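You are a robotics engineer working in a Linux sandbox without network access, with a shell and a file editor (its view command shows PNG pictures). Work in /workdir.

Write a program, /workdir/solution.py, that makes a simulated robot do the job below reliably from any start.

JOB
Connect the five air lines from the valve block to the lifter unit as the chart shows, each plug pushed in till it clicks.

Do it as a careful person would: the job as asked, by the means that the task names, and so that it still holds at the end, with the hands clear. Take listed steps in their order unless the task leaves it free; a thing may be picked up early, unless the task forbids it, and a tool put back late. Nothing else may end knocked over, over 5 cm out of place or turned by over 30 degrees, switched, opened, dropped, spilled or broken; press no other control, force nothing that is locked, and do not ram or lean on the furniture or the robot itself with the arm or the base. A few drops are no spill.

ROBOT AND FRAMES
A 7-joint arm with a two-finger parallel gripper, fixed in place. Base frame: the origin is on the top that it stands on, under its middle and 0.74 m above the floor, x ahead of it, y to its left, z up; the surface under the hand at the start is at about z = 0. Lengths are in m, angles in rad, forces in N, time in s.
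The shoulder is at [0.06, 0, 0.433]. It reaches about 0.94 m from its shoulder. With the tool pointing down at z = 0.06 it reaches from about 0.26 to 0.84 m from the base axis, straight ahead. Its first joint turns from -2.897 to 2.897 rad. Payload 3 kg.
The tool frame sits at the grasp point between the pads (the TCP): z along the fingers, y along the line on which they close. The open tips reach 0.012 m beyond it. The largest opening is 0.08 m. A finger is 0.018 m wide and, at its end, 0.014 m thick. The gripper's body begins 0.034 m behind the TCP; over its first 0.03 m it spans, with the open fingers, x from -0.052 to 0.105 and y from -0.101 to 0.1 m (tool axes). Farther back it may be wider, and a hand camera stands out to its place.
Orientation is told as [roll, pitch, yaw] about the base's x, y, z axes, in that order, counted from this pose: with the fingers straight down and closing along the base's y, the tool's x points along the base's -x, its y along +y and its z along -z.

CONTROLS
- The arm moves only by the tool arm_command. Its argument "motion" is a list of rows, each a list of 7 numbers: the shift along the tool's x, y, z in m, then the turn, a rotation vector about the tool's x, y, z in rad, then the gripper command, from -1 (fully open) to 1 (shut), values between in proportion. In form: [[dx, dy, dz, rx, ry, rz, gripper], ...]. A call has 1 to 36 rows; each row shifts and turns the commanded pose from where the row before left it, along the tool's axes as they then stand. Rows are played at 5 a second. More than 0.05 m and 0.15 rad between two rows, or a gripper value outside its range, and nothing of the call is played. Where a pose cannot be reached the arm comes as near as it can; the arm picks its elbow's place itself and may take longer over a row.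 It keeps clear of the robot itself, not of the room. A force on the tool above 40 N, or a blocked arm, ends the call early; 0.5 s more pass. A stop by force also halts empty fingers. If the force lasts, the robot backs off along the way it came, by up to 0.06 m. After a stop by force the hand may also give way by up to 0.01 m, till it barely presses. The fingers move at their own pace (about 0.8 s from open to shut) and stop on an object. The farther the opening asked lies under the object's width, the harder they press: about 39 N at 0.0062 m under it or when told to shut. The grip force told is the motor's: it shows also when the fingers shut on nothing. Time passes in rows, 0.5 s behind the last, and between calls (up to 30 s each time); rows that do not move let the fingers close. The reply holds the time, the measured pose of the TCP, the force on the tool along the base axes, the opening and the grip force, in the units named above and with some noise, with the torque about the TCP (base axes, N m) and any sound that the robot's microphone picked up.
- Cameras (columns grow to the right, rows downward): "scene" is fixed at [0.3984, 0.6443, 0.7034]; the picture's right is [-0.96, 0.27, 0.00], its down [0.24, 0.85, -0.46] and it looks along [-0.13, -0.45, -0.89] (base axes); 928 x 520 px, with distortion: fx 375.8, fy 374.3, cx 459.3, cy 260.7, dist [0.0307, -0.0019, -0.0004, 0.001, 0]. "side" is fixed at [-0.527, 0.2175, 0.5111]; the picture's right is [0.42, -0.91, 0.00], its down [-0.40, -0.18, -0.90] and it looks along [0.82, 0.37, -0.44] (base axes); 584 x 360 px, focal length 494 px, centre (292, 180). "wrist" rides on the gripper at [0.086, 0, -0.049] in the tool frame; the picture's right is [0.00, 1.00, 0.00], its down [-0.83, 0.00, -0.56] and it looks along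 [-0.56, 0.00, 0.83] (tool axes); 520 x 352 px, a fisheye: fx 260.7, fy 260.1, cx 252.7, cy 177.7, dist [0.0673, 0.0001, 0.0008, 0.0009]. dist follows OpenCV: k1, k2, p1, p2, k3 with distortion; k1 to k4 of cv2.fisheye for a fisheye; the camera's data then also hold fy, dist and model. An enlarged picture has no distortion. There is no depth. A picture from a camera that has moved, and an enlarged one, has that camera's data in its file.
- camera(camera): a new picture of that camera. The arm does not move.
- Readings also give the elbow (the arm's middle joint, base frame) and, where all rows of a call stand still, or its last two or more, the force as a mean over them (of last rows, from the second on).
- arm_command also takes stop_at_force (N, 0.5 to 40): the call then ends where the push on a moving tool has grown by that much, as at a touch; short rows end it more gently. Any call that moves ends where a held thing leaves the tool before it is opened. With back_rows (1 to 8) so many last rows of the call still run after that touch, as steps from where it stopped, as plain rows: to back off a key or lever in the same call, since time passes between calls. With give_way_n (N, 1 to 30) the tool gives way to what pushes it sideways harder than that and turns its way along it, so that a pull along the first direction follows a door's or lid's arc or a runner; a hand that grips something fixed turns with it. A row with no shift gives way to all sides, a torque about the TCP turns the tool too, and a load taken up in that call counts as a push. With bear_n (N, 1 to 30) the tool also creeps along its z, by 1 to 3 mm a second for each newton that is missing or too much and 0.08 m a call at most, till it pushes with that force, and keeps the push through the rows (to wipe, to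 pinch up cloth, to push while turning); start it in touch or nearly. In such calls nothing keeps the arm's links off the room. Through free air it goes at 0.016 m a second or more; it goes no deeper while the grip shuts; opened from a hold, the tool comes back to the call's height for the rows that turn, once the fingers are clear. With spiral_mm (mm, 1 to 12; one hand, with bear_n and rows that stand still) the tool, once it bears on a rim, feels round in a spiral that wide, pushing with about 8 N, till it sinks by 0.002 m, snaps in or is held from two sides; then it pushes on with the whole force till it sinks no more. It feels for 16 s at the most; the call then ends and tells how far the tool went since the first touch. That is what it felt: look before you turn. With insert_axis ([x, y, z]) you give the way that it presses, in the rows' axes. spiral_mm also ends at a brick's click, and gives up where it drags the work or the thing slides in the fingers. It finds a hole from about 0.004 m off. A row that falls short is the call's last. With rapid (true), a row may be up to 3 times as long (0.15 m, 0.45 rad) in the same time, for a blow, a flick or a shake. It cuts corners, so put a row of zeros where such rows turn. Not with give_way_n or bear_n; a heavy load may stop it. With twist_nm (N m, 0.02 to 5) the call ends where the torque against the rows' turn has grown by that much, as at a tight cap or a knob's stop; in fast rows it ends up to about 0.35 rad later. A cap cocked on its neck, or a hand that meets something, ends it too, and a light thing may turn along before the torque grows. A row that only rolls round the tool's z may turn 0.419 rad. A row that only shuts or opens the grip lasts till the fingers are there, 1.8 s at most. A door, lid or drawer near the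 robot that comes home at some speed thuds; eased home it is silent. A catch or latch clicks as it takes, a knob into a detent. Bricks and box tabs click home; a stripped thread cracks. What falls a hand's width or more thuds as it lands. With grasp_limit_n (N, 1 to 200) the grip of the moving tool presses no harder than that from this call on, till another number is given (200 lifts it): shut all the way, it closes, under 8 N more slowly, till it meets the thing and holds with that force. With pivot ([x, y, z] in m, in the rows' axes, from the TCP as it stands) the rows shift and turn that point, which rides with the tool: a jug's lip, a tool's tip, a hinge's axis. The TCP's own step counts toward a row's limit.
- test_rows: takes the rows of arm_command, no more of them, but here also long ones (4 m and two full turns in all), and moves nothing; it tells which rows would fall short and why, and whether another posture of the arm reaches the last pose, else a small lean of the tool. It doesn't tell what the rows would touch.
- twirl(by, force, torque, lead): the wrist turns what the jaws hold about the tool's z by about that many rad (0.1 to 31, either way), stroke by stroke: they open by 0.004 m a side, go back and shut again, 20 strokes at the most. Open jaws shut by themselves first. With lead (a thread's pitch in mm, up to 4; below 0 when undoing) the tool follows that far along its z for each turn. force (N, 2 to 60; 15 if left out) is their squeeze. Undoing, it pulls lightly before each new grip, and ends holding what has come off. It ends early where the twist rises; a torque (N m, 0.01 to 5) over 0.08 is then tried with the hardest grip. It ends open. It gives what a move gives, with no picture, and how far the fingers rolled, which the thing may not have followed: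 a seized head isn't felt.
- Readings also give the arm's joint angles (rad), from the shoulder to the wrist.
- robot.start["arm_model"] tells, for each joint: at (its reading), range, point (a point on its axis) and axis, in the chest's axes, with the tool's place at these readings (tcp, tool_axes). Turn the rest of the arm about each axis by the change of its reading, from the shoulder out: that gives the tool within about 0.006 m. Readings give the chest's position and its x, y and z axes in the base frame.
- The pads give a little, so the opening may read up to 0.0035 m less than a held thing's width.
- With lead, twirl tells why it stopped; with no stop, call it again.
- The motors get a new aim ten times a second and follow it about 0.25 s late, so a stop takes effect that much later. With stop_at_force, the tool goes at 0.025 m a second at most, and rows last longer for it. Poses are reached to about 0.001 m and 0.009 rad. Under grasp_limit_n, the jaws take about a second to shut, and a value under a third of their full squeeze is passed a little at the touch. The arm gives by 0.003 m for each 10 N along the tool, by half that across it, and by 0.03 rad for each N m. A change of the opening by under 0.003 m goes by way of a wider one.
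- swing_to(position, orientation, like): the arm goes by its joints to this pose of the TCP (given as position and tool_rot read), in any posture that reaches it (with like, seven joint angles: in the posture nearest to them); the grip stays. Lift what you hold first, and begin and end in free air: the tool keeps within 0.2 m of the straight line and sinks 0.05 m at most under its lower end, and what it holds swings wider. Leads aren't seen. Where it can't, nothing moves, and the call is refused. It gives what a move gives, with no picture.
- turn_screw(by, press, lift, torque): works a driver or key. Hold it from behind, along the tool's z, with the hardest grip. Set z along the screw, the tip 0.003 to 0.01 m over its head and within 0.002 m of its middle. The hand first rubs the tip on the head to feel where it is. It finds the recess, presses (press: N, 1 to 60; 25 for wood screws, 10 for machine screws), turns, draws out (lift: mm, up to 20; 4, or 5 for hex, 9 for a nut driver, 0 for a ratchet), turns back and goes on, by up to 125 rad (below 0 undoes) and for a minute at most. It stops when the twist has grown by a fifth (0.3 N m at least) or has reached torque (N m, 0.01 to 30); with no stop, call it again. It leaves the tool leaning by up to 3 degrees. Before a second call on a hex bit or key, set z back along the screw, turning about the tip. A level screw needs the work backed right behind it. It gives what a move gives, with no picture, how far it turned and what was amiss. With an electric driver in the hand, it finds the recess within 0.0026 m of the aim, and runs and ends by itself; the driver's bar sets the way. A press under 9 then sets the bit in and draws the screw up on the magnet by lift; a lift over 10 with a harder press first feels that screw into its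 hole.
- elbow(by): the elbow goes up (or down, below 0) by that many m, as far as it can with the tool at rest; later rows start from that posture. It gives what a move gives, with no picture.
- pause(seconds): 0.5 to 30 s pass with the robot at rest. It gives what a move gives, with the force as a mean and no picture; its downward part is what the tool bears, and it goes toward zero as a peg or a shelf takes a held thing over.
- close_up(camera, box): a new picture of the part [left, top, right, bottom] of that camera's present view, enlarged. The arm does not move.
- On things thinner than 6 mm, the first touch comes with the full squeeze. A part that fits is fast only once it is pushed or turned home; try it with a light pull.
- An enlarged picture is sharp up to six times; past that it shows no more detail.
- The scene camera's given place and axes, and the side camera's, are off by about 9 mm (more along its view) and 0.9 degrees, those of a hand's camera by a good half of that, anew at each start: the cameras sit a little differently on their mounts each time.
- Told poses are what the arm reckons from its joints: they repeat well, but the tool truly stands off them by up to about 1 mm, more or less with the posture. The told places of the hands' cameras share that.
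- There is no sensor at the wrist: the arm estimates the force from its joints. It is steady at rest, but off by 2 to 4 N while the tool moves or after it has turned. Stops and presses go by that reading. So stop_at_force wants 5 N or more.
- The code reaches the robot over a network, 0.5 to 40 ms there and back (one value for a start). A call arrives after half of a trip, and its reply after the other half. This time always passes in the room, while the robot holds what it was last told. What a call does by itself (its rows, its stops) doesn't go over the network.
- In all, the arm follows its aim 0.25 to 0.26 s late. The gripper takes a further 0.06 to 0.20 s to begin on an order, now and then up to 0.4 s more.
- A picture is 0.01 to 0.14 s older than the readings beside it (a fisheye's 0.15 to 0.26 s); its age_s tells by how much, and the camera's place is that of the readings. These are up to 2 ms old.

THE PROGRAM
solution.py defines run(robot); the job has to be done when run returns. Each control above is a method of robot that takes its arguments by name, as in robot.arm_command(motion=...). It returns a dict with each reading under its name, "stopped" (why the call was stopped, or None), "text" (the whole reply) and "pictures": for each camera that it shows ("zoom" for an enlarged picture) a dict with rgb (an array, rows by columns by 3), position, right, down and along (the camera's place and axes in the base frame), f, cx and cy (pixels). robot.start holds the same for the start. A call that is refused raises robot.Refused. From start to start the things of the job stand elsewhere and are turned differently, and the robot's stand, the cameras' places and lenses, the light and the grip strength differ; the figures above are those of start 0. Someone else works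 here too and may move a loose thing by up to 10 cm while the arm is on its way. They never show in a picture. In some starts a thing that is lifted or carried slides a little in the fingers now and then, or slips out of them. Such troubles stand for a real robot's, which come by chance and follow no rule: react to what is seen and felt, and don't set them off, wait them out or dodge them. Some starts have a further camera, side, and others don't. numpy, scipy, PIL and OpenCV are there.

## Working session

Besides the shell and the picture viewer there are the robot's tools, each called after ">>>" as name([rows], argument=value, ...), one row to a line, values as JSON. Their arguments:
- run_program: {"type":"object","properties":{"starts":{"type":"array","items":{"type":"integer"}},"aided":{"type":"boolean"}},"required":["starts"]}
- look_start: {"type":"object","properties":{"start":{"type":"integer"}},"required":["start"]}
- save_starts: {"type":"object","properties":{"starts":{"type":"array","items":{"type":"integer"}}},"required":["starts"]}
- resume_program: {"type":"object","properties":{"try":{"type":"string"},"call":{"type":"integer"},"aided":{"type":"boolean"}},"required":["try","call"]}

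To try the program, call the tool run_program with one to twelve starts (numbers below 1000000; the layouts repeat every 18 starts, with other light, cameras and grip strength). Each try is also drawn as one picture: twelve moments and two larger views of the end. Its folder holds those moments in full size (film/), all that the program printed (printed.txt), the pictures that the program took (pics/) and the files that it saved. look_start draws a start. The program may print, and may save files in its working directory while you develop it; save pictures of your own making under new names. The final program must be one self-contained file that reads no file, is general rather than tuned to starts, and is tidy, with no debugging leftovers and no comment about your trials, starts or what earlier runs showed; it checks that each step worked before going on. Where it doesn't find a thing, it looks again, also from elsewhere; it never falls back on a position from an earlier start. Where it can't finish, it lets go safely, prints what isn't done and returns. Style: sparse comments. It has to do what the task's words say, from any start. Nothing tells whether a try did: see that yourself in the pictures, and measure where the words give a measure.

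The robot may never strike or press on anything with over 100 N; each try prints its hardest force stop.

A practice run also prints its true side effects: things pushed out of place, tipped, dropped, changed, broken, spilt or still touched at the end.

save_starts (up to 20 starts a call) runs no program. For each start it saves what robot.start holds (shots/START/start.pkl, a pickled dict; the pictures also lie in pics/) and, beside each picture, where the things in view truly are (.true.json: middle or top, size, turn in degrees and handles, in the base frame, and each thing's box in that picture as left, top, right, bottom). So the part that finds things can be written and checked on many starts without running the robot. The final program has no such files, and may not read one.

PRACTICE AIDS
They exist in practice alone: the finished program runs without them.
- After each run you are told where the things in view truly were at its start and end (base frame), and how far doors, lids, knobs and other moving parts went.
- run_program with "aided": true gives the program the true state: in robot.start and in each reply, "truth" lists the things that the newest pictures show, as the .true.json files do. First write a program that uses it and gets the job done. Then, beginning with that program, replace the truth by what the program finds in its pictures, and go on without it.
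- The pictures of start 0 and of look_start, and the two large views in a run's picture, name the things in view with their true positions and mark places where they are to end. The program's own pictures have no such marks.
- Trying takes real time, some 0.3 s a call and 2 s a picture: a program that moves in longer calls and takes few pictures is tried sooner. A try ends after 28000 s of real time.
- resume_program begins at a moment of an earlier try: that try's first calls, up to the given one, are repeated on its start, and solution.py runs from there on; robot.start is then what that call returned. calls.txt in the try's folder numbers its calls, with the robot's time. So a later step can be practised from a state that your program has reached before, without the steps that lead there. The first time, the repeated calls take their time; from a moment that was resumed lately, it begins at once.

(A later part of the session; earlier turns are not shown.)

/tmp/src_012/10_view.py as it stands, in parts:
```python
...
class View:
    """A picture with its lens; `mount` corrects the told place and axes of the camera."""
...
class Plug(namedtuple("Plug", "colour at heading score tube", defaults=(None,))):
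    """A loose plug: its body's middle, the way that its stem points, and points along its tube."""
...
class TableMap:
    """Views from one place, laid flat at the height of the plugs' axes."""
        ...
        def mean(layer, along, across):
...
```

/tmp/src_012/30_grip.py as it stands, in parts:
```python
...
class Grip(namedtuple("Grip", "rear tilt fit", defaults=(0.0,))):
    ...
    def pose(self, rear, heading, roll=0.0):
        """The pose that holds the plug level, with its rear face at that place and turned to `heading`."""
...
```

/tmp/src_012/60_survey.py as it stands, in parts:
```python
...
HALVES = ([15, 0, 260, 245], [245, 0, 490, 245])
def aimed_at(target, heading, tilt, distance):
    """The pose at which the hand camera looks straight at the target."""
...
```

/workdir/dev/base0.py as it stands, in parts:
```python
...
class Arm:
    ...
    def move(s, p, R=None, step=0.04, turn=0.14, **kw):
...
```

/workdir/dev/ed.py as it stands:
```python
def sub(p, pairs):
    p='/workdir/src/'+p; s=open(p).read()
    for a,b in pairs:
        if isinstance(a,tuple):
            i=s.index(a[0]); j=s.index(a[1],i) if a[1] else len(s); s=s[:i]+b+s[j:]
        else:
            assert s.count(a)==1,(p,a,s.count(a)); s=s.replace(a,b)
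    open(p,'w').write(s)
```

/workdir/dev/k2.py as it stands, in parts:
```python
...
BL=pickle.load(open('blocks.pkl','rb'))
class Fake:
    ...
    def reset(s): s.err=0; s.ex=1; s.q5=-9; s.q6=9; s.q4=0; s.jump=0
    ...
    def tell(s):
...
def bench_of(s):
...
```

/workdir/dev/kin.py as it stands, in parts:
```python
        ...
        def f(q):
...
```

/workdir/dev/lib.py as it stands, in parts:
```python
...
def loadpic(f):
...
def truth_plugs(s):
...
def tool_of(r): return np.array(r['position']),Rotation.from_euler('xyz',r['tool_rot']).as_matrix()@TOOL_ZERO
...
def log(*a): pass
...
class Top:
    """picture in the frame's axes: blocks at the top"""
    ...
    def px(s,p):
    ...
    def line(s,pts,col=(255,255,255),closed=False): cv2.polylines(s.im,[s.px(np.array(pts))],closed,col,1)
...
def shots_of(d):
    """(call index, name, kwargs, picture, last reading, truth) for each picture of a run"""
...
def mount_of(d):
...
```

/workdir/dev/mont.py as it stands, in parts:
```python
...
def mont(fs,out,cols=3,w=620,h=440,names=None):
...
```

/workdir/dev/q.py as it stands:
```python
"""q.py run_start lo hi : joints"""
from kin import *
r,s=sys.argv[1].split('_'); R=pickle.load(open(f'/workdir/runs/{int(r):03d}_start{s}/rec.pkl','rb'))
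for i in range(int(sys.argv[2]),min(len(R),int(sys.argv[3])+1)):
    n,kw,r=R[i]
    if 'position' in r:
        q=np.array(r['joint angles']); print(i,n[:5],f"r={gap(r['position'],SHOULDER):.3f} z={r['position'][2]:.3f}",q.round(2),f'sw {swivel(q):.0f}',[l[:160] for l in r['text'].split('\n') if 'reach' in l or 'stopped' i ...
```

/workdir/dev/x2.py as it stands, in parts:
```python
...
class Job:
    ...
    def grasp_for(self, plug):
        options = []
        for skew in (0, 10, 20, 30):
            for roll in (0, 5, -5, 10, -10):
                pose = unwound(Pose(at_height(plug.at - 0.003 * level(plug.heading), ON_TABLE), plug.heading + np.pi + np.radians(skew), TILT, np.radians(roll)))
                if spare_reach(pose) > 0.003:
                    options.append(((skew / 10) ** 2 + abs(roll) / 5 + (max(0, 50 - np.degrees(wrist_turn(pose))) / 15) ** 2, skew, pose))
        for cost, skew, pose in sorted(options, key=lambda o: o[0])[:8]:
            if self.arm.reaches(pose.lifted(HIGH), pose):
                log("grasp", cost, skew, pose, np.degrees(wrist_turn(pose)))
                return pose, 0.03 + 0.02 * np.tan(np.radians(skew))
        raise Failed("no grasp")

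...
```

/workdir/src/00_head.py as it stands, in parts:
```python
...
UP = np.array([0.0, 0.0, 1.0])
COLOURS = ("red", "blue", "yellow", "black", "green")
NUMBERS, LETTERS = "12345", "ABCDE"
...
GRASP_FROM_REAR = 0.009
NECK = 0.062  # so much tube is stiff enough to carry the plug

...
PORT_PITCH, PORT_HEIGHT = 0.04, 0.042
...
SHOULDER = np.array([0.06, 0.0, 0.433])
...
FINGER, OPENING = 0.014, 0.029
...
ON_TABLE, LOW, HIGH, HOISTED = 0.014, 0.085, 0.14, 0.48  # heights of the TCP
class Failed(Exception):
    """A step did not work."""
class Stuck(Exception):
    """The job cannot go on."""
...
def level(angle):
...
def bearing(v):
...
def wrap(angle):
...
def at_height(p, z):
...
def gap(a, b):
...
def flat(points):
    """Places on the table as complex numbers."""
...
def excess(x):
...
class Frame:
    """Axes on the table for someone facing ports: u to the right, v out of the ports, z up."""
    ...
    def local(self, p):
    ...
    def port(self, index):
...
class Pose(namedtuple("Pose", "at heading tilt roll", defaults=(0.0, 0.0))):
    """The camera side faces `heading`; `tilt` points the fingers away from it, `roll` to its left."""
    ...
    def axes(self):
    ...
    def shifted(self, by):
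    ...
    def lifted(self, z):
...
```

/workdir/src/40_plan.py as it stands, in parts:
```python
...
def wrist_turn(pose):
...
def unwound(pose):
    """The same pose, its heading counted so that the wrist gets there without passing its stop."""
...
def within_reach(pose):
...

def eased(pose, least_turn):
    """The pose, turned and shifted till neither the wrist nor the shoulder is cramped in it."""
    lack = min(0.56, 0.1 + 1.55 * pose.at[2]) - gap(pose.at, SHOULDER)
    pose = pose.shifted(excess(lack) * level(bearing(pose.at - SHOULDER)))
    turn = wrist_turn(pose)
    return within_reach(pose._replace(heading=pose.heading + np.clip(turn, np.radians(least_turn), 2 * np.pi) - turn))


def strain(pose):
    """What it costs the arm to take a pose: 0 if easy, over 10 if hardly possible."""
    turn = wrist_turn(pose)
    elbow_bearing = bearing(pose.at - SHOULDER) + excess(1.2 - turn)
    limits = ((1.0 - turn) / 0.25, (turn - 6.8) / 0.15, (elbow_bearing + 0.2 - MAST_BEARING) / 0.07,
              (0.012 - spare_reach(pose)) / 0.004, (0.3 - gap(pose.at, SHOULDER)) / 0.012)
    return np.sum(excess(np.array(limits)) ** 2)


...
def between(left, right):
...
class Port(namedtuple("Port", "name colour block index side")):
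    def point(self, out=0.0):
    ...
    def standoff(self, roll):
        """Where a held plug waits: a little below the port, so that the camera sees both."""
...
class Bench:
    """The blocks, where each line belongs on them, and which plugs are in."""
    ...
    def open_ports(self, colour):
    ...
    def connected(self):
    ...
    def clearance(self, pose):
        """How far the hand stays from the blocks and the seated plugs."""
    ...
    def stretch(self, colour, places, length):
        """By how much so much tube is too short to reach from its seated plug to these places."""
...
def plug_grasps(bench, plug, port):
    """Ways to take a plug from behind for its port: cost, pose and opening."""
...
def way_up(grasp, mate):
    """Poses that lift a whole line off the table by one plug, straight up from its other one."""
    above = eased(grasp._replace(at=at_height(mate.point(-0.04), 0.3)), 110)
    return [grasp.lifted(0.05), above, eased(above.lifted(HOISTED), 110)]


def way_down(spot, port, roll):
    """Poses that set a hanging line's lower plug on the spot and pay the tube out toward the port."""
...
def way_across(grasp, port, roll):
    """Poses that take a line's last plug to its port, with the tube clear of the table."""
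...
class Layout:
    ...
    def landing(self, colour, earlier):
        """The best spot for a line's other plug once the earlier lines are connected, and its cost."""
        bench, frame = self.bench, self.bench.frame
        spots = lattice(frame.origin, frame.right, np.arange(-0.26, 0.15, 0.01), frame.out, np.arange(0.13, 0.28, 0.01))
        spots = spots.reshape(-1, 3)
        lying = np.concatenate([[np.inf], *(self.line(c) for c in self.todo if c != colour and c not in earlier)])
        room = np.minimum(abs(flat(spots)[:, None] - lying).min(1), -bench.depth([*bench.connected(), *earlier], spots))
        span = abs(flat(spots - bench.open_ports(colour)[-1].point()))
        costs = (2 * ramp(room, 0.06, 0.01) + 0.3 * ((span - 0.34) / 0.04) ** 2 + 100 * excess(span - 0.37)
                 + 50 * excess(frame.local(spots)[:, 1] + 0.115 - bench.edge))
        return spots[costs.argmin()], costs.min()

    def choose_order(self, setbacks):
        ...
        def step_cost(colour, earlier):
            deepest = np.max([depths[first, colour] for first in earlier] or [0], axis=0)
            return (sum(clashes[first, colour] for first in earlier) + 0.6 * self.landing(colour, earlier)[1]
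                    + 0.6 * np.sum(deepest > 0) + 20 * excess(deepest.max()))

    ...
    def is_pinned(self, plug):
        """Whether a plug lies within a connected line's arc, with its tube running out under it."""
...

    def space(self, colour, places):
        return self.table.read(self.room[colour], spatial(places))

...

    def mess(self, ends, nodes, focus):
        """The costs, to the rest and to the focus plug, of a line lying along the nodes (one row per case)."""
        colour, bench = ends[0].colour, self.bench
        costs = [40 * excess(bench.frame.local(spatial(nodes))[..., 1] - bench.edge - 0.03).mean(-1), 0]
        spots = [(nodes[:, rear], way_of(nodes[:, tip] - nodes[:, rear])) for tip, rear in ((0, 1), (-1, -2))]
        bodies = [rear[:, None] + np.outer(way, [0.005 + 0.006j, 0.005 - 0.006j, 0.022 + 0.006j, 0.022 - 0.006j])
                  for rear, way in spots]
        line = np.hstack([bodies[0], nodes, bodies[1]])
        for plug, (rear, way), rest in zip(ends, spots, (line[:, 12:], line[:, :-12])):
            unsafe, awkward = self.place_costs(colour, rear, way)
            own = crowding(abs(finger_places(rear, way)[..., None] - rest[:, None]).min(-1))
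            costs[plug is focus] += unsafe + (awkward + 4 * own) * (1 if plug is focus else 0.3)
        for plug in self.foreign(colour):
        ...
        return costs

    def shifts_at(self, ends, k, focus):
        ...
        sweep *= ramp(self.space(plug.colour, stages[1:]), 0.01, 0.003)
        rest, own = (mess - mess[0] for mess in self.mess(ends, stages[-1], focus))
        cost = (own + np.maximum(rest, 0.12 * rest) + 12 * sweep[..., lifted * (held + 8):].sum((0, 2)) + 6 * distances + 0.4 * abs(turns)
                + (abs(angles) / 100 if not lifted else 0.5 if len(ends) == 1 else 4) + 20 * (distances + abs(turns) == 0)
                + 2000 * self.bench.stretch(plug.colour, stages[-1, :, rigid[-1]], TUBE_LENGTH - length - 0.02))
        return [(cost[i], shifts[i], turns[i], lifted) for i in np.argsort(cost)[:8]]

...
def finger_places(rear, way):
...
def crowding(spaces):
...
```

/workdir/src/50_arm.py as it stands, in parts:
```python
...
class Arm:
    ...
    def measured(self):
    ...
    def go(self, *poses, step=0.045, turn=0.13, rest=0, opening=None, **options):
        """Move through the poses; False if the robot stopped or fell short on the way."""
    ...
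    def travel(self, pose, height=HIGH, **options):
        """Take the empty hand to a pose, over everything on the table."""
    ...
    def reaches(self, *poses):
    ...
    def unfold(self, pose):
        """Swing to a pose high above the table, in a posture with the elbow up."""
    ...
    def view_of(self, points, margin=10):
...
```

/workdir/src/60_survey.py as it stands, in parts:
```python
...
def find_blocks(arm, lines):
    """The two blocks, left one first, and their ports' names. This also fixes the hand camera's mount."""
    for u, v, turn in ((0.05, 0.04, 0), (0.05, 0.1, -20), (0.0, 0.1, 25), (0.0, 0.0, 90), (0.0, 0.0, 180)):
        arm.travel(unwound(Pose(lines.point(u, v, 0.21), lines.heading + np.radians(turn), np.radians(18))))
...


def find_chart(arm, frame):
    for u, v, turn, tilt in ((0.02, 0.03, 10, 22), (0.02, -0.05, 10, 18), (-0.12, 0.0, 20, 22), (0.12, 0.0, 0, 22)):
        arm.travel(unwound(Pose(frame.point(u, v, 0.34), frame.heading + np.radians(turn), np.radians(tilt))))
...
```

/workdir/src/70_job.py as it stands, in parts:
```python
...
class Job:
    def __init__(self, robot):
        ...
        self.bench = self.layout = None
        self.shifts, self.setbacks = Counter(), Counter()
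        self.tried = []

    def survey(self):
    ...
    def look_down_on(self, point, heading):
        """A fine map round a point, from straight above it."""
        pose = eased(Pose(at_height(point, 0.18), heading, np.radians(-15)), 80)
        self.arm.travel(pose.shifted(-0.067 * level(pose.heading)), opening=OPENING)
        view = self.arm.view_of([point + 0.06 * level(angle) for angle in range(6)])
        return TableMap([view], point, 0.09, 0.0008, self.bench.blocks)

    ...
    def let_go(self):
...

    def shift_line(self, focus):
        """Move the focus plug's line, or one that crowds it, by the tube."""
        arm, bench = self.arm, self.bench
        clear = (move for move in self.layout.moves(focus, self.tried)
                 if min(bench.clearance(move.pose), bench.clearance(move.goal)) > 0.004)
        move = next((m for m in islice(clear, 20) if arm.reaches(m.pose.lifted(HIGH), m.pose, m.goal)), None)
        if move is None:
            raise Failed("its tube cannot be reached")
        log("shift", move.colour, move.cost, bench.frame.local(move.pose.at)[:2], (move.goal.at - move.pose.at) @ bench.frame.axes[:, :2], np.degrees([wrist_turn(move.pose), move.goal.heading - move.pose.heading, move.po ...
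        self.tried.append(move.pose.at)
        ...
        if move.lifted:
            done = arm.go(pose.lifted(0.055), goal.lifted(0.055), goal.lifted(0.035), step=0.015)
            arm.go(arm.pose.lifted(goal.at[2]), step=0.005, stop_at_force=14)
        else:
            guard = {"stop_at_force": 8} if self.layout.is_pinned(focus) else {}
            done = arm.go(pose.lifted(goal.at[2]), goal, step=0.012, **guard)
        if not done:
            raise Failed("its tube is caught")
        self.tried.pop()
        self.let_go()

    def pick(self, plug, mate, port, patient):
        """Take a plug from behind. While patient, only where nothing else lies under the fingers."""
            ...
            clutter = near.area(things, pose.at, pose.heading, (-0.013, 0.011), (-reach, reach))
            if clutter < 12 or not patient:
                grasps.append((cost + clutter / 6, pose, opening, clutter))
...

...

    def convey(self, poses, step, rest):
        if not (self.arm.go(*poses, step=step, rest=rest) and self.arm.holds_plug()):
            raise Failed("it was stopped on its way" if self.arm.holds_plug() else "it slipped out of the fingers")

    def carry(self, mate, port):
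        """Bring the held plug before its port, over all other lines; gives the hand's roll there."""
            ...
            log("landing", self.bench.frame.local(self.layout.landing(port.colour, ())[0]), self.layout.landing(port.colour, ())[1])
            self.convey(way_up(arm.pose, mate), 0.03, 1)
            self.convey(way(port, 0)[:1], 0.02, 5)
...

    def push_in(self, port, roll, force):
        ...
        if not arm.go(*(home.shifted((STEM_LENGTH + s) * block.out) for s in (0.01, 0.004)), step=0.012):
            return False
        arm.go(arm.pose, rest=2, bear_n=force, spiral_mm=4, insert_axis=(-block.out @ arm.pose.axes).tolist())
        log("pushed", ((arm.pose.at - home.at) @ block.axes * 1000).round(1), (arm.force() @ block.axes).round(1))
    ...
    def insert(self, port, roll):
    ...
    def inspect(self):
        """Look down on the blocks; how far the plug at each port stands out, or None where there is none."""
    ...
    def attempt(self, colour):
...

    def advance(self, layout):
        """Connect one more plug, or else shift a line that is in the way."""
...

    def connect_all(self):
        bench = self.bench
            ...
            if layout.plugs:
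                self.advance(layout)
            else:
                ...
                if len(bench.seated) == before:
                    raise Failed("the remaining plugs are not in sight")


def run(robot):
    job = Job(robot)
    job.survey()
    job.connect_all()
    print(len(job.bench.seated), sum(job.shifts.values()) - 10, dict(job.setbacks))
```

View /workdir/v/m.png

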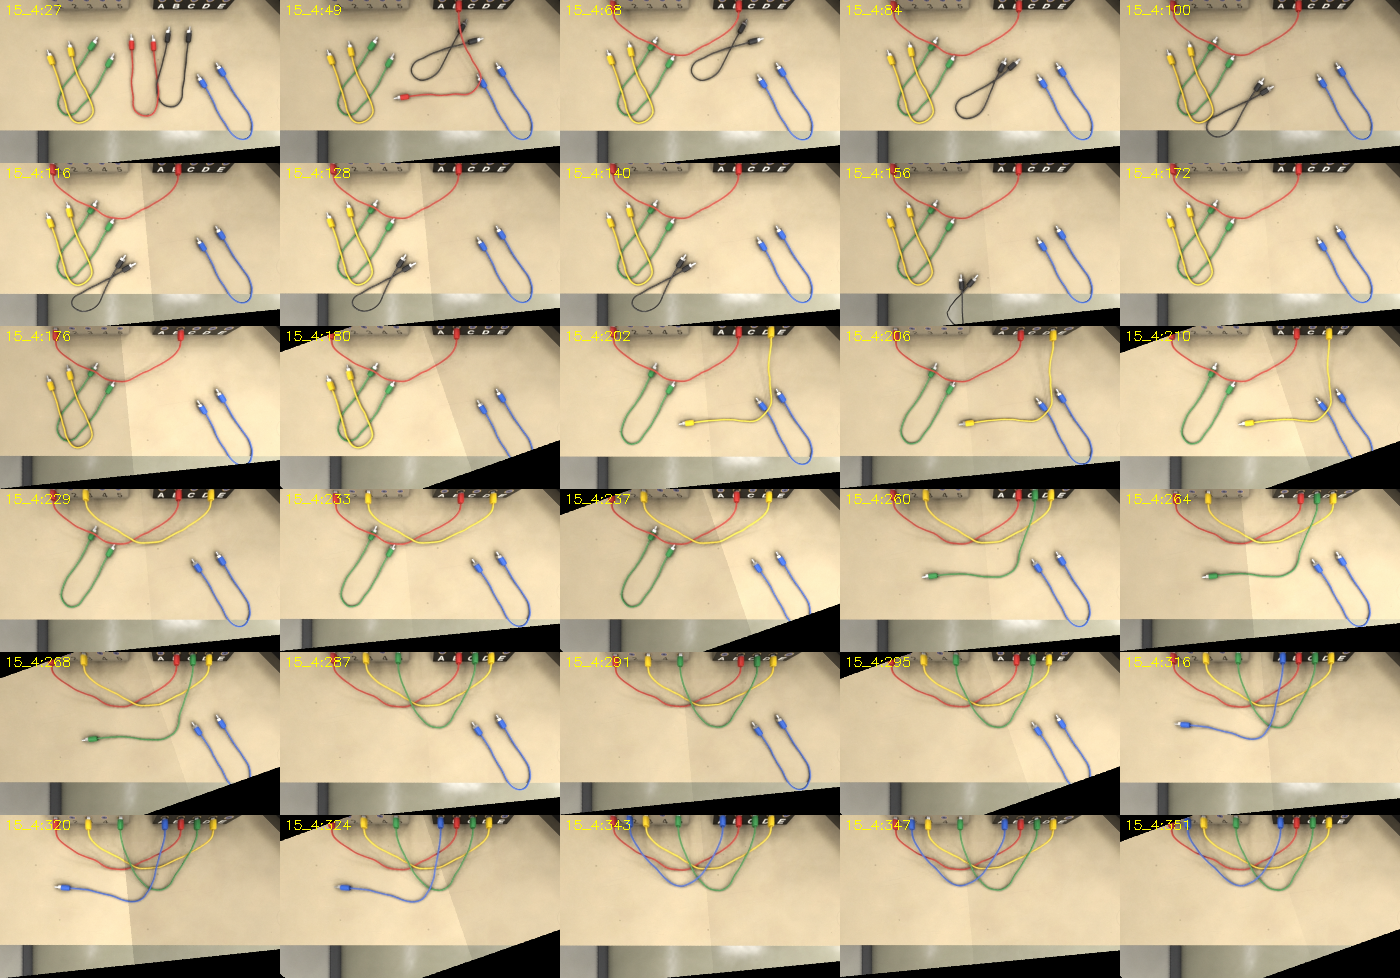

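```bash
cd /workdir/dev; cat > sh.py <<'E'
"""sh.py run[_start] ... : each shift before/after"""
from lib import *
import re
F=[];N=[]
for a in sys.argv[1:]:
  r,*s=a.split('_')
  for d in sorted(glob.glob(f'/workdir/runs/{int(r):03d}_start'+(s[0] if s else '*'))):
    S=shots_of(d); M,B=mount_of(d); f=between(*B)
    O=[(a,b) for a,b in zip(S,S[1:]) if a[2].get('box')==HALVES[0] and a[0]>12]
    for l in open(d+'/log.txt'):
        g=re.match(r'\[(\d+) \d+s\] shift (\w+) (\S+) \[(.*?)\] \[(.*?)\] \[(.*?)\] (\w+)',l)
        if not g: continue
        c=int(g[1]); at,by,t=(np.array(x.split(),float) for x in g.groups()[3:6])
        pair=[o for o in O if o[0][0]<=c][-1:]+[o for o in O if o[0][0]>c][:1]; ims=[]
        for o in (pair*2)[:2]:
            m=TableMap([View(loadpic(x[3]),M,tool_of(x[4])) for x in o],f.point(0,0.2),0.5,0.002)
            T=Top(m,Frame(f.point(at[0],0),f.heading),0.002,0.17,-0.01,0.41); T.line([f.point(*at),f.point(*(at+by))]); cv2.circle(T.im,tuple(T.px(f.point(*at))),3,(255,255,255)); ims.append(T.im)
        F.append(np.hstack(ims+[np.zeros((ims[0].shape[0],8,3),np.uint8)])); N.append(f"{d.split('start')[1]}:{c} {g[2]} {float(g[3]):.0f} {'^%d'%t[1] if g[7]=='True' else ''}")
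mont(F,'/workdir/v/m.png',4,F[0].shape[1],F[0].shape[0],N)
E
python sh.py 15; grep -n "grip\|took\|grasp" ../runs/015_start11/log.txt | sed -n '/22[0-9] \|23[0-9] /p' | cut -c1-200; python q.py 15_0 201 210 | cut -c1-150;  python q.py 15_0 1 18 | cut -c1-100
```

```text
178:[223 377s] grasp 1.018 err [0.9 0.1 8. ] 0.8 90 cost 0.0007695 [349.   0.] 0.029 0.004617
179:[226 382s] took 0.0134 0.00632 -0.35 0.487
182:[232 405s] grip [ 2.6 -1.5 -3.3] -7.683 0.5707 err [ 1.2 -1.1 -0.6] 0.3 port [-0.4 -0.   0.5] roll 0
202 arm_c r=0.345 z=0.203 [ 1.32 -0.04  0.07  2.9  -1.08  0.15 -1.49] sw 0 
203 arm_c r=0.312 z=0.180 [ 1.12  0.13  0.22  2.72 -2.38 -0.05 -1.01] sw -2 
206 arm_c r=0.308 z=0.038 [ 2.17  0.89 -0.62  2.29 -2.2  -0.41 -1.32] sw 30 
207 arm_c r=0.308 z=0.016 [ 2.11  0.93 -0.56  2.26 -2.17 -0.37 -1.35] sw 29 
208 arm_c r=0.308 z=0.016 [ 2.11  0.93 -0.56  2.26 -2.17 -0.37 -1.35] sw 29 
209 arm_c r=0.369 z=0.112 [ 1.98  0.74 -0.42  2.06 -2.87 -0.57 -0.55] sw 17 ['out of reach, approached as far as the arm can: row 6 (row 6: joint 5, 6
210 arm_c r=0.368 z=0.083 [ 1.76  0.8  -0.25  2.   -2.87 -0.57 -0.06] sw 11 ['out of reach, approached as far as the arm can: row 8 (row 8: joint 5, 6
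1 arm_c r=0.612 z=0.369 [1.1  0.24 0.16 1.93 0.27 0.96 1.53] sw -2 
4 arm_c r=0.549 z=0.210 [ 2.16  0.57 -0.75  2.09  0.18  0.82  2.07] sw 22 
7 arm_c r=0.626 z=0.137 [ 1.76  0.87 -0.66  1.81  0.46  0.74  1.67] sw 28 
9 arm_c r=0.601 z=0.159 [ 1.49  0.64 -0.4   1.99  0.42  0.59  0.7 ] sw 13 
11 arm_c r=0.339 z=0.155 [ 2.63  0.33 -0.97  2.91  0.21  0.04  1.37] sw 17 
13 arm_c r=0.363 z=0.134 [ 1.8   0.3  -0.36  2.74  0.76  0.16  1.21] sw 6 
15 arm_c r=0.427 z=0.255 [ 2.87  0.16 -1.59  2.6  -0.1   0.61  1.93] sw 9 ['out of reach, approached
17 arm_c r=0.429 z=0.256 [ 2.86  0.24 -1.57  2.6   0.04  0.61  1.82] sw 14 ['out of reach, approache
```

View /workdir/v/m.png

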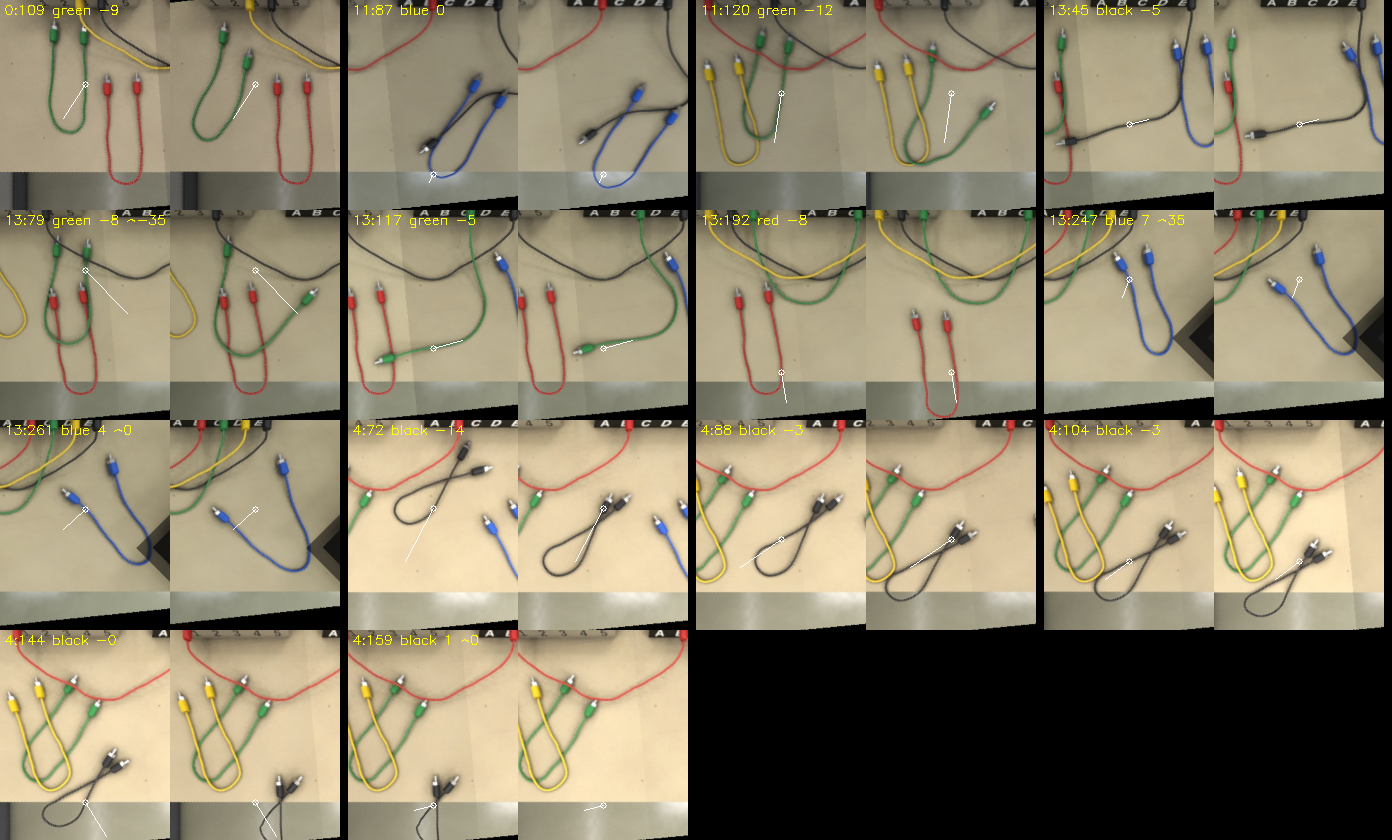

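```bash
cd /workdir; for s in 0 11 13; do grep -h "\] grip\|pushed" runs/015_start$s/log.txt | sed 's/err.*port/port/; s/^\[[0-9]* [0-9]*s\] //' | paste - - | cut -c1-150 | awk 'NR%2==1 || NR>8'; done; grep -h -A1 "soar" runs/015_start0/log.txt | head -12; grep -c . runs/015_start0/calls.txt; sed -n 20,50p runs/015_start0/calls.txt | cut -c1-60
```

```text
grip [ 0.3  0.7 -0.2] 0.5118 0.5895 port [-0.   0.   0.2] roll 0	pushed [ 0.  -0.1 -0. ] [ 0.4  3.3 -0.4]
grip [ 0.   0.5 -0.8] 0.7289 0.6285 port [0.  0.  0.4] roll 0	pushed [ 0.2 -0.8  0.2] [ 1.6  6.9 -0.2]
grip [-0.7  0.6 -1. ] 0.8338 0.5478 port [ 0.  -0.   0.5] roll 0	pushed [ 0.2 -0.8  0.1] [ 0.8  8.4 -1.4]
grip [-1.4  0.8  0.1] 0.6171 0.6085 port [ 0.1 -0.   0.4] roll 0	pushed [ 0.1 -0.3 -0.1] [-0.3  7.9 -1. ]
grip [ 0.8  0.7 -1. ] 0.434 0.5933 port [-0.1 -0.   0.3] roll 0	pushed [ 0.4 -1.1  0.2] [ 0.7  5.  -3.7]
grip [ 1.5  1.1 -0.5] 0.3411 0.5634 port [0.1 0.  0.4] roll 0	pushed [-0.3 -1.2  0.3] [-0.5  6.8 -3.3]
grip [ 0.8 -1.6 -0.7] -0.07761 0.6019 port [-0.2  0.   0.1] roll 0	pushed [ 0.3 -1.3 -0.2] [ 0.5  6.8 -0.2]
grip [-1.  -1.6 -0.7] 0.1334 0.5685 port [-0.  -0.  -0.1] roll 0	pushed [ 0.4  0.  -0.1] [1.3 5.3 0.5]
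grip [-0.7 -1.4 -1.3] 0.2663 0.5385 port [-0.3 -0.  -0.1] roll 0	pushed [ 0.2 -0.4  0.5] [-3.6  7.9  0.7]
grip [ 2.  -1.6 -2.2] -0.8417 0.6251 port [-0.3  0.  -0.1] roll 0	pushed [ 0.6 -0.7  0. ] [-1.3  7.4  1.4]
grip [ 2.6 -1.5 -3.3] -7.683 0.5707 port [-0.4 -0.   0.5] roll 0	grip [-0.6 -1.6  1.1] 2.477 0.5722 port [-0.4 -0.   0.4] roll 0
pushed [ 0.4 -2.1 -0.8] [-2.9  6.7  1. ]	grip [ 0.7 -1.6 -1.2] 0.3697 0.5564 port [-0.3 -0.   0.5] roll 0
pushed [ 0.3 -1.1  1.4] [-0.6  7.1  1.3]	
grip [ 3.3 -2.2 -1.5] -0.2467 0.4536 port None roll 0	pushed [ 0.2 -3.5 -0.7] [ 2.3  6.9 -0.4]
grip [-2.1 -2.3 -0.7] 0.2012 0.5339 port None roll 0	pushed [0.3 0.5 0.3] [ 1.6  8.3 -0.2]
grip [ 0.4 -2.3 -2.2] -0.3143 0.6415 port None roll 0	pushed [0.2 0.5 0.1] [-0.8  5.9  0.9]
grip [-0.5 -2.5 -0. ] 0.1083 0.6103 port None roll 0	pushed [ 0.1  0.8 -0. ] [1.6 7.5 0.1]
grip [ 2.8 -2.  -0.8] -0.437 0.5498 port None roll 0	pushed [-0.   0.4  0.1] [-2.9  8.6 -0.2]
grip [ 2.5 -2.3 -0.4] -0.2122 0.5828 port None roll 0	pushed [ 0.3 -1.3 -0.7] [-1.3  7.4 -1.1]
[22 22s] soar [ 2.35  0.21 -1.01  2.19  0.44  0.82  1.74]
[23 25s]      [ 1.45  0.11 -0.09  2.2   0.22  0.78  1.89]
--
[44 66s] soar [ 2.45  0.24 -1.12  2.19  0.49  0.83  1.7 ]
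[45 69s]      [ 1.48  0.11 -0.12  2.2   0.22  0.77  1.89]
--
[63 97s] soar [ 1.79  0.12 -0.43  2.2   0.28  0.78  1.85]
[64 98s]      [ 1.43  0.11 -0.07  2.2   0.22  0.77  1.89]
--
[84 134s] soar [ 2.44  0.24 -1.11  2.19  0.49  0.83  1.7 ]
[85 136s]      [ 1.44  0.11 -0.08  2.2   0.22  0.77  1.89]
--
279
20 20.4 s camera
21 20.4 s close_up
22 22.3 s arm_command
23 24.6 s swing_to
24 24.6 s close_up
25 24.6 s close_up
26 27.4 s arm_command
27 27.4 s close_up
28 27.5 s test_rows
29 29.4 s arm_command
30 31.3 s arm_command
31 32.0 s arm_command
32 33.5 s arm_command
33 37.8 s arm_command
34 40.3 s arm_command
35 40.3 s test_rows
36 47.7 s arm_command
37 47.7 s close_up
38 49.4 s arm_command
39 58.9 s arm_command
40 60.0 s arm_command
41 60.8 s arm_command
42 62.5 s arm_command
43 63.6 s arm_command
44 66.5 s arm_command
45 68.9 s swing_to
46 68.9 s close_up
47 69.0 s close_up
48 73.7 s arm_command
49 73.7 s close_up
50 73.8 s test_rows
```

```bash
cd /workdir/dev; cat > k3.py <<'E'
from k2 import *
P=dict(lz=0.18,lr=0.38,lturn=80,lmax=360,ltilt=-15,pre=0.11,seed=0,mid=0,n=1)
for a in sys.argv[1:]: k,v=a.split('='); P[k]=float(v)
def out(pose,rmin): return pose.shifted(excess(rmin-gap(pose.at,SHOULDER))*level(bearing(pose.at-SHOULDER)))
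bad=Counter(); n=0; rng=np.random.default_rng(int(P['seed']))
for s in sorted(BL)*int(P['n']):
    bench=bench_of(s); f=bench.frame; F=Fake(Q0); arm=Arm(F)
    over=unwound(Pose(f.point(0,0.17,0.34),f.heading+np.radians(6),np.radians(-9)))
    def rep(tag):
        o=F.tell(); w=[k for k,c in (('err',o['err']>0.002),('mast',o['mast']<0.11),('q5',o['q5']>2.0),('jump',o['jump']>0.7)) if c]
        if w: bad[tag.split()[-1],w[0]]+=1
        if w and P.get('v'): print(s,tag,*[f'{k} {v:.3f}' for k,v in o.items()],F.q.round(2))
        if o['err']>0.002: raise Failed()
    def look(at,g):
        p=Pose(at_height(at,P['lz']),g.heading,np.radians(P['ltilt'])); t=wrist_turn(p)
        p=p._replace(heading=p.heading+np.clip(t,np.radians(P['lturn']),np.radians(P['lmax']))-t)
        arm.travel(out(p.shifted(-0.067*level(p.heading)),P['lr']))
        if P['mid']: arm.go(out(g.lifted(0.16),P['mid']))
    for c in COLOURS if not P['seed'] else ('black','blue'):
      with suppress(Failed):
        T=[p for p in truth_plugs(s) if p.colour==c]; bench.seated=set()
        if not T: continue
        plug=max(T,key=lambda p:f.local(p.at)[0]); valve,port=bench.open_ports(c); n+=1
        v=rng.uniform(0.15,0.22); span=rng.uniform(0.27,0.36); rho=rng.uniform(80,150)
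        if P['seed']: plug=plug._replace(at=plug.at+f.axes@(*rng.uniform(-0.03,0.03,2),0),heading=plug.heading+rng.uniform(-0.6,0.4))
        arm.unfold(over); F.reset()
        G=sorted(plug_grasps(bench,plug,port),key=lambda g:g[0])
        if not G: bad['nograsp']+=1; P.get('v') and print(s,c,'no grasp',round(gap(plug.at,SHOULDER),2),np.degrees(wrap(plug.heading+np.pi-bearing(plug.at-SHOULDER))).round()); continue
        g=G[0][1]; tag=f'{c} r={gap(g.at,SHOULDER):.2f} t={np.degrees(wrist_turn(g)):.0f}'
        look(plug.at,g); rep(tag+' look')
        arm.go(g.lifted(P['pre']),g,step=0.03); rep(tag+' pick')
        arm.go(*way_up(g,plug),step=0.03); rep(tag+' lift')
        pu=f.local(port.point())[0]; S=f.point(pu-np.sqrt(span**2-v*v),v)
        arm.go(*way_down(S,port,0),step=0.03); rep(tag+' down')
        home=port.standoff(0).shifted(-0.03*f.out+0.007*UP)
        arm.go(home,home.lifted(0.09),step=0.012); rep(tag+' home')
        arm.travel(over); rep(tag+' back'); arm.unfold(over); bench.seated={port}
        if P['seed']: continue
        mate=Plug(c,at_height(S,0.0075),f.heading+np.radians(rho)-np.pi,1)
        g=min(plug_grasps(bench,mate,valve),key=lambda g:g[0])[1]
        look(mate.at,g); arm.go(g.lifted(P['pre']),g,step=0.03); rep(tag+' pick2')
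        arm.go(*way_across(g,valve,0),step=0.03); rep(tag+' valve')
        arm.travel(over); rep(tag+' back2')
print(*sys.argv[1:],n,*[f'{k} {v}'.replace("'",'') for k,v in sorted(bad.items(),key=str)])
E
(python k3.py v=1; python k3.py seed=1 n=3 lr=0.45 mid=0.45 ) > /tmp/a & (for x in "" "lr=0.45" "lmax=300" "ltilt=-5 lz=0.22 lr=0.42"; do python k3.py seed=1 n=3 $x; done) > /tmp/b; wait; cat /tmp/a /tmp/b
```

```text
7 yellow no grasp 0.73 102.0
13 blue no grasp 0.25 116.0
14 yellow no grasp 0.74 103.0
seed=1 n=3 lr=0.45 mid=0.45 102 nograsp 3 (lift, mast) 1 (pick, err) 1 (pick, mast) 1
seed=1 n=3 102 nograsp 3 (lift, mast) 1 (pick, err) 1 (pick, jump) 3 (pick, mast) 1
seed=1 n=3 lr=0.45 102 nograsp 3 (lift, mast) 1 (pick, err) 1 (pick, mast) 1
seed=1 n=3 lmax=300 102 nograsp 3 (lift, mast) 1 (pick, err) 1 (pick, mast) 1
seed=1 n=3 ltilt=-5 lz=0.22 lr=0.42 102 nograsp 3 (lift, mast) 1 (pick, err) 1 (pick, mast) 1Traceback (most recent call last):
  File "/workdir/dev/k3.py", line 40, in <module>
    g=min(plug_grasps(bench,mate,valve),key=lambda g:g[0])[1]
      ~~~^^^^^^^^^^^^^^^^^^^^^^^^^^^^^^^^^^^^^^^^^^^^^^^^^
ValueError: min() iterable argument is empty
```

```bash
cd /workdir/dev; cat > k4.py <<'E'
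from k2 import *
for name,seq,chart in (('old',((0, 0, 12, 0.18), (0, 50, 0, 0.2), (1, 50, 15, 0.21), (1, 15, 0, 0.17)),(0.02,0.03,10,22)),
   ('new',((1, 15, 0, 0.17),(1, 50, 15, 0.21), (0, 50, 0, 0.2),(0, 0, 12, 0.18)),(0.02,0.03,10,22)),
   ('new2',((1, 15, 0, 0.17),(1, 50, 15, 0.21), (0, 50, 0, 0.2),(0, 0, 12, 0.18)),(-0.04,0.03,10,22)),
   ('new3',((1, 50, 5, 0.2),(1, 15, 0, 0.17), (0, 0, 12, 0.18),(0, 50, 0, 0.2)),(-0.04,0.03,10,22)),):
  print(name)
  for s in sorted(BL):
    bench=bench_of(s); f=bench.frame; F=Fake(Q0); arm=Arm(F); W=[]
    def rep(tag):
        o=F.tell(); W.extend(f'{tag}:{k}={o[k]:.3f}' for k,c in (('err',o['err']>0.002),('mast',o['mast']<0.11),('q5',o['q5']>2.0),('jump',o['jump']>0.7)) if c)
        if o['err']>0.002: arm.pose=arm.measured()
    T=[p for p in truth_plugs(s) if p.colour!='black']; lines=Frame(np.mean([p.at for p in T],0),bearing(-sum(level(p.heading) for p in T)))
    way=bearing(lines.origin-SHOULDER); arm.unfold(unwound(Pose(at_height(SHOULDER+0.58*level(way),0.37),way+1.4,-0.26)))
    arm.travel(unwound(Pose(lines.point(0.05,0.04,0.21),lines.heading+(name!='old')*0.2,np.radians(18)))); rep('b')
    for k,(b,turn,tilt,d) in enumerate(seq):
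        B=bench.blocks[b]; arm.travel(aimed_at(B.point(0,0.01,PORT_HEIGHT),B.heading+np.radians(turn),tilt,d)); rep(k)
    u,v,turn,tilt=chart; arm.travel(unwound(Pose(f.point(u,v,0.34),f.heading+np.radians(turn),np.radians(tilt)))); rep('chart')
    over=unwound(Pose(f.point(0,0.17,0.34),f.heading+np.radians(6),np.radians(-9))); arm.travel(over); rep('over'); arm.unfold(over)
    arm.go(bench.ports[1].standoff(0).lifted(LOW))
    for B in bench.blocks: arm.travel(unwound(Pose(B.point(0, -0.04, 0.19), B.heading + 0.1, np.radians(-15)))); rep('insp')
    arm.travel(over); rep('over2')
    if W: print('  ',s,*W)
E
python k4.py
```

```text
old
   0 chart:err=0.007 chart:mast=0.037 chart:jump=0.730 over:mast=0.045
   2 chart:err=0.012 chart:jump=0.773
   4 chart:err=0.017 chart:mast=0.057 chart:jump=0.922 over:mast=0.067
   10 chart:err=0.007 chart:mast=0.039 chart:jump=0.721 over:mast=0.047
   15 chart:err=0.018 chart:jump=1.362
new
   0 chart:err=0.013 chart:mast=0.095 chart:jump=0.727 over:mast=0.108
   4 chart:err=0.012 chart:mast=0.083 chart:jump=0.733 over:mast=0.095
   7 chart:jump=0.998
   10 chart:err=0.013 chart:mast=0.099 chart:jump=0.709
new2
new3
```

```bash
cd /workdir/dev; python - <<'E'
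from ed import sub
sub('60_survey.py',[
('((0.05, 0.04, 0), (0.05, 0.1, -20), (0.0, 0.1, 25)','((0.05, 0.04, 5), (0.05, 0.1, -15), (0.0, 0.1, 25)'),
('((0, 0, 12, 0.18), (0, 50, 0, 0.2), (1, 50, 15, 0.21), (1, 15, 0, 0.17))','((1, 15, 0, 0.17), (1, 50, 15, 0.21), (0, 50, 0, 0.2), (0, 0, 12, 0.18))'),
('((0.02, 0.03, 10, 22), (0.02, -0.05, 10, 18), (-0.12, 0.0, 20, 22), (0.12, 0.0, 0, 22))','((-0.04, 0.03, 10, 22), (-0.04, -0.04, 5, 18), (-0.12, 0.0, 5, 22), (0.06, 0.0, 20, 22))'),
])
sub('00_head.py',[('NECK = 0.062','NECK = 0.082')])
sub('40_plan.py',[
(('def eased','def strain'),'''def kept_out(pose, distance):
    return pose.shifted(excess(distance - gap(pose.at, SHOULDER)) * level(bearing(pose.at - SHOULDER)))


def turned_within(pose, least, most):
    turn = wrist_turn(pose)
    return pose._replace(heading=pose.heading + np.clip(turn, *np.radians([least, most])) - turn)


def eased(pose, least_turn):
    """The pose, turned and shifted till neither the wrist nor the shoulder is cramped in it."""
    return within_reach(turned_within(kept_out(pose, min(0.56, 0.1 + 1.55 * pose.at[2])), least_turn, 360))


'''),
('mate.point(-0.04), 0.3','mate.point(-0.06), 0.3'),
('''                 + 50 * excess(frame.local(spots)[:, 1] + 0.115 - bench.edge))''','''                 + 50 * excess(frame.local(spots)[:, 1] + 0.115 - bench.edge) + 50 * excess(abs(flat(spots - SHOULDER)) - 0.72))'''),
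('+ 0.6 * np.sum(deepest > 0) + 20 * excess(deepest.max()))','+ 0.4 * np.sum(deepest > 0) + 12 * excess(deepest.max()))'),
('    def mess(self, ends, nodes, focus):','    def mess(self, ends, nodes, focus, lifted):'),
('''            costs[plug is focus] += unsafe + (awkward + 4 * own) * (1 if plug is focus else 0.3)''',
'''            own = own if lifted else np.maximum(own, own[0])  # a dragged loop does not open
            costs[plug is focus] += unsafe + (awkward + 12 * own) * (1 if plug is focus else 0.3)'''),
('self.mess(ends, stages[-1], focus))','self.mess(ends, stages[-1], focus, lifted))'),
('''        cost = (own + np.maximum''','''        to_edge = excess(self.bench.edge - 0.1 - max(self.bench.frame.local(end.at)[1] for end in ends))
        cost = (own + np.maximum'''),
('''                + 2000 * self.bench.stretch(plug''','''                + 500 * excess((shifts / flat(self.bench.frame.out)).real - to_edge)
                + 2000 * self.bench.stretch(plug'''),
('0.5 if len(ends) == 1 else 4','0.5 if len(ends) == 1 else 3'),
])
sub('70_job.py',[
(('        pose = eased(Pose(at_height(point, 0.18)','        view = self.arm.view_of([point'),'''        pose = turned_within(Pose(at_height(point, 0.18), heading, np.radians(-15)), 80, 320)
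        self.arm.travel(kept_out(pose.shifted(-0.067 * level(pose.heading)), 0.42), opening=OPENING)
'''),
('''    def shift_line(self, focus):
        """Move the focus plug's line, or one that crowds it, by the tube."""''','''    def shift_line(self, focus, most_cost):
        """Move the focus plug's line, or one that crowds it, by the tube; False if no move is worth it."""'''),
('''                 if min(bench.clearance(move.pose), bench.clearance(move.goal)) > 0.004)''','''                 if move.cost < most_cost and min(bench.clearance(move.pose), bench.clearance(move.goal)) > 0.004)'''),
('''            raise Failed("its tube cannot be reached")
''','''            return False
'''),
('''        self.tried.pop()
        self.let_go()
''','''        self.tried.pop()
        self.let_go()
        return True
'''),
('pose.lifted(0.055), goal.lifted(0.055), goal.lifted(0.035)','pose.lifted(0.065), goal.lifted(0.065), goal.lifted(0.035)'),
('if clutter < 12 or not patient:','if clutter < (12 if patient else 250):'),
('''    def convey(self, poses, step, rest):
        if not (self.arm.go(*poses, step=step, rest=rest) and''','''    def convey(self, poses, step, rest, **guard):
        if not (self.arm.go(*poses, step=step, rest=rest, **guard) and'''),
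('self.convey(way_up(arm.pose, mate), 0.03, 1)','self.convey(way_up(arm.pose, mate), 0.03, 1, **self.guard(mate))'),
('''            guard = {"stop_at_force": 8} if self.layout.is_pinned(focus) else {}
            done = arm.go(pose.lifted(goal.at[2]), goal, step=0.012, **guard)''','''            done = arm.go(pose.lifted(goal.at[2]), goal, step=0.012, **self.guard(focus))'''),
('    def shift_line(self','''    def guard(self, plug):
        """A limit on the force, where a plug has to be drawn out from under a connected line."""
        return {"stop_at_force": 10} if self.layout.is_pinned(plug) else {}

    def shift_line(self'''),
(('    def advance','    def connect_all'),'''    def advance(self, colour):
        """Connect one more plug of a line, or else shift what is in the way."""
        port = self.bench.open_ports(colour)[-1]
        tries = self.tries[port]
        self.tries[port] += 1
        ends = self.layout.ends(colour)[::-1 if tries % 3 == 2 else 1]
        log("connect", colour, port.name)
        for patient, (plug, mate) in product((True, False), zip(ends, ends[::-1])):
            try:
                self.pick(plug, mate, port, patient)
            except Blocked as why:
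                log("BLOCKED", why)
                if patient and tries % 4 < 3 and self.shift_line(plug, 3 * tries - 1):
                    return
            else:
                self.insert(port, self.carry(mate, port))
                return
        if not self.shift_line(ends[0], 30):
            raise Failed("neither its plug nor its tube can be reached")

'''),
('self.advance(layout)','''with self.attempt(layout.order[0]):
                    self.advance(layout.order[0])'''),
('self.shifts, self.setbacks =','self.tries, self.setbacks ='),
('job.shifts.values','job.tries.values'),
])
E
python t8.py 15_4:68:black:1 15_4:84:black:1 15_4:84:black:0 15_4:100:black:1 15_4:116:black:1 15_4:156:black:1
```

```text
15_4:68:black:1 -0.0 black False [104.   0.] t 0.9 0.7
15_4:84:black:1 -7.7 black True [170. -35.] t 0.8 0.7
15_4:84:black:0 -8.6 black True [170. -35.] t 0.9 0.7
15_4:100:black:1 -8.7 black True [166.   0.] t 0.9 0.6
15_4:116:black:1 -8.5 black True [208.   0.] t 0.9 0.7
15_4:156:black:1 -8.7 black True [179.   0.] t 0.8 0.3
```

View /workdir/v/m.png

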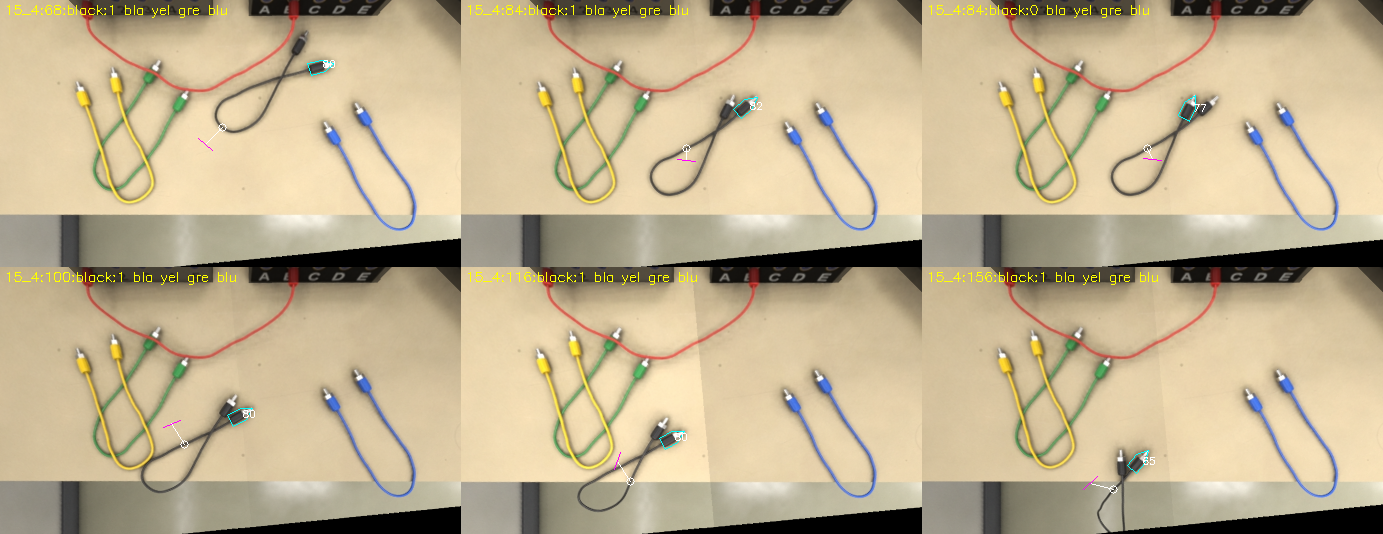

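```bash
cd /workdir/dev; python - <<'E'
from ed import sub
sub('40_plan.py',[
('own = crowding(abs(finger_places(rear, way)[..., None] - rest[:, None]).min(-1))','own = crowding(abs(finger_places(rear, way)[..., None] - rest[:, None]).min(-1) / (1 + self.is_looped(colour)))'),
('    def space(self, colour','''    def is_looped(self, colour):
        """Whether a line's two ends cross or touch."""
        necks = [flat([plug.at, *plug.tube[:12]]) for plug in self.loose[colour]]
        return len(necks) == 2 and abs(necks[0][:, None] - necks[1]).min() < 0.018

    def space(self, colour'''),
])
sub('70_job.py',[
('''            done = arm.go(pose.lifted(0.065), goal.lifted(0.065), goal.lifted(0.035), step=0.015)
''','''            shake_out = [eased(pose.lifted(0.22), 60)] if self.layout.is_looped(move.colour) else []
            done = arm.go(pose.lifted(0.065), *shake_out, goal.lifted(0.065), goal.lifted(0.035), step=0.015)
'''),
])
E
cat > res.py <<'E'
"""res.py run_start [cycles] -> dev/xr.py for resume_program"""
from lib import *
r,s=sys.argv[1].split('_'); M,B=mount_of(f'/workdir/runs/{int(r):03d}_start{s}')
open('/workdir/dev/xr.py','w').write(f'''
def _survey(self):
    r = self.arm.robot; r.start = dict(r.start, pictures=r.camera(camera="wrist")["pictures"])
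    self.arm.mount = np.array({M.tolist()}); B = np.array({[[*map(float,b.origin[:2]),b.heading] for b in B]})
    log("adjust 0 rms mm 0 mount", self.arm.mount * 1000, B.ravel())
    self.bench = Bench([Frame(b, b[2]) for b in B], [list(NUMBERS), list(LETTERS)], {{'red': ('1', 'B'), 'blue': ('2', 'A'), 'yellow': ('3', 'D'), 'black': ('4', 'E'), 'green': ('5', 'C')}})
    self.bench.seated = {{p for p, x in self.inspect().items() if x is not None}}
    for _ in range(8): self.arm.reaches(self.arm.pose)
Job.survey = _survey
_adv = Job.advance; _n = [0]
def _advance(self, *a):
    _n[0] += 1
    if _n[0] > {int((sys.argv+[99])[2])}: raise Stuck("enough")
    return _adv(self, *a)
Job.advance = _advance
''')
E
python - <<'E'
from ed import sub
sub('70_job.py',[(('def run(robot)',None),'''def run(robot):
    job = Job(robot)
    try:
        job.survey()
        job.connect_all()
    except (Failed, Stuck, robot.Refused) as why:
        print(f"Stopped: {why}.")
    with suppress(Failed, Stuck, robot.Refused):
        job.withdraw()
    undone = [colour for colour in COLOURS if job.bench is None or job.bench.open_ports(colour)]
    print(f"Not connected: {', '.join(undone)}." if undone else "All five air lines are connected.")
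'''),
('''                    raise Failed("the remaining plugs are not in sight")
''','''                    raise Stuck("the remaining plugs are not in sight")
        raise Stuck("too many steps have gone wrong")

    def withdraw(self):
        self.let_go()
        if self.bench:
            self.arm.travel(unwound(Pose(self.bench.frame.point(0, 0.15, 0.25), self.bench.frame.heading + 0.3)))
'''),
])
E
python res.py 15_4 4; cd ..; python dev/build.py dev/xr.py; sed -n 76,84p runs/015_start4/calls.txt
```

```text
76 118.1 s arm_command
77 119.5 s arm_command
78 122.4 s arm_command
79 123.7 s arm_command
80 125.0 s arm_command
81 130.1 s arm_command
82 131.3 s swing_to
83 131.3 s close_up
84 131.3 s close_up
```

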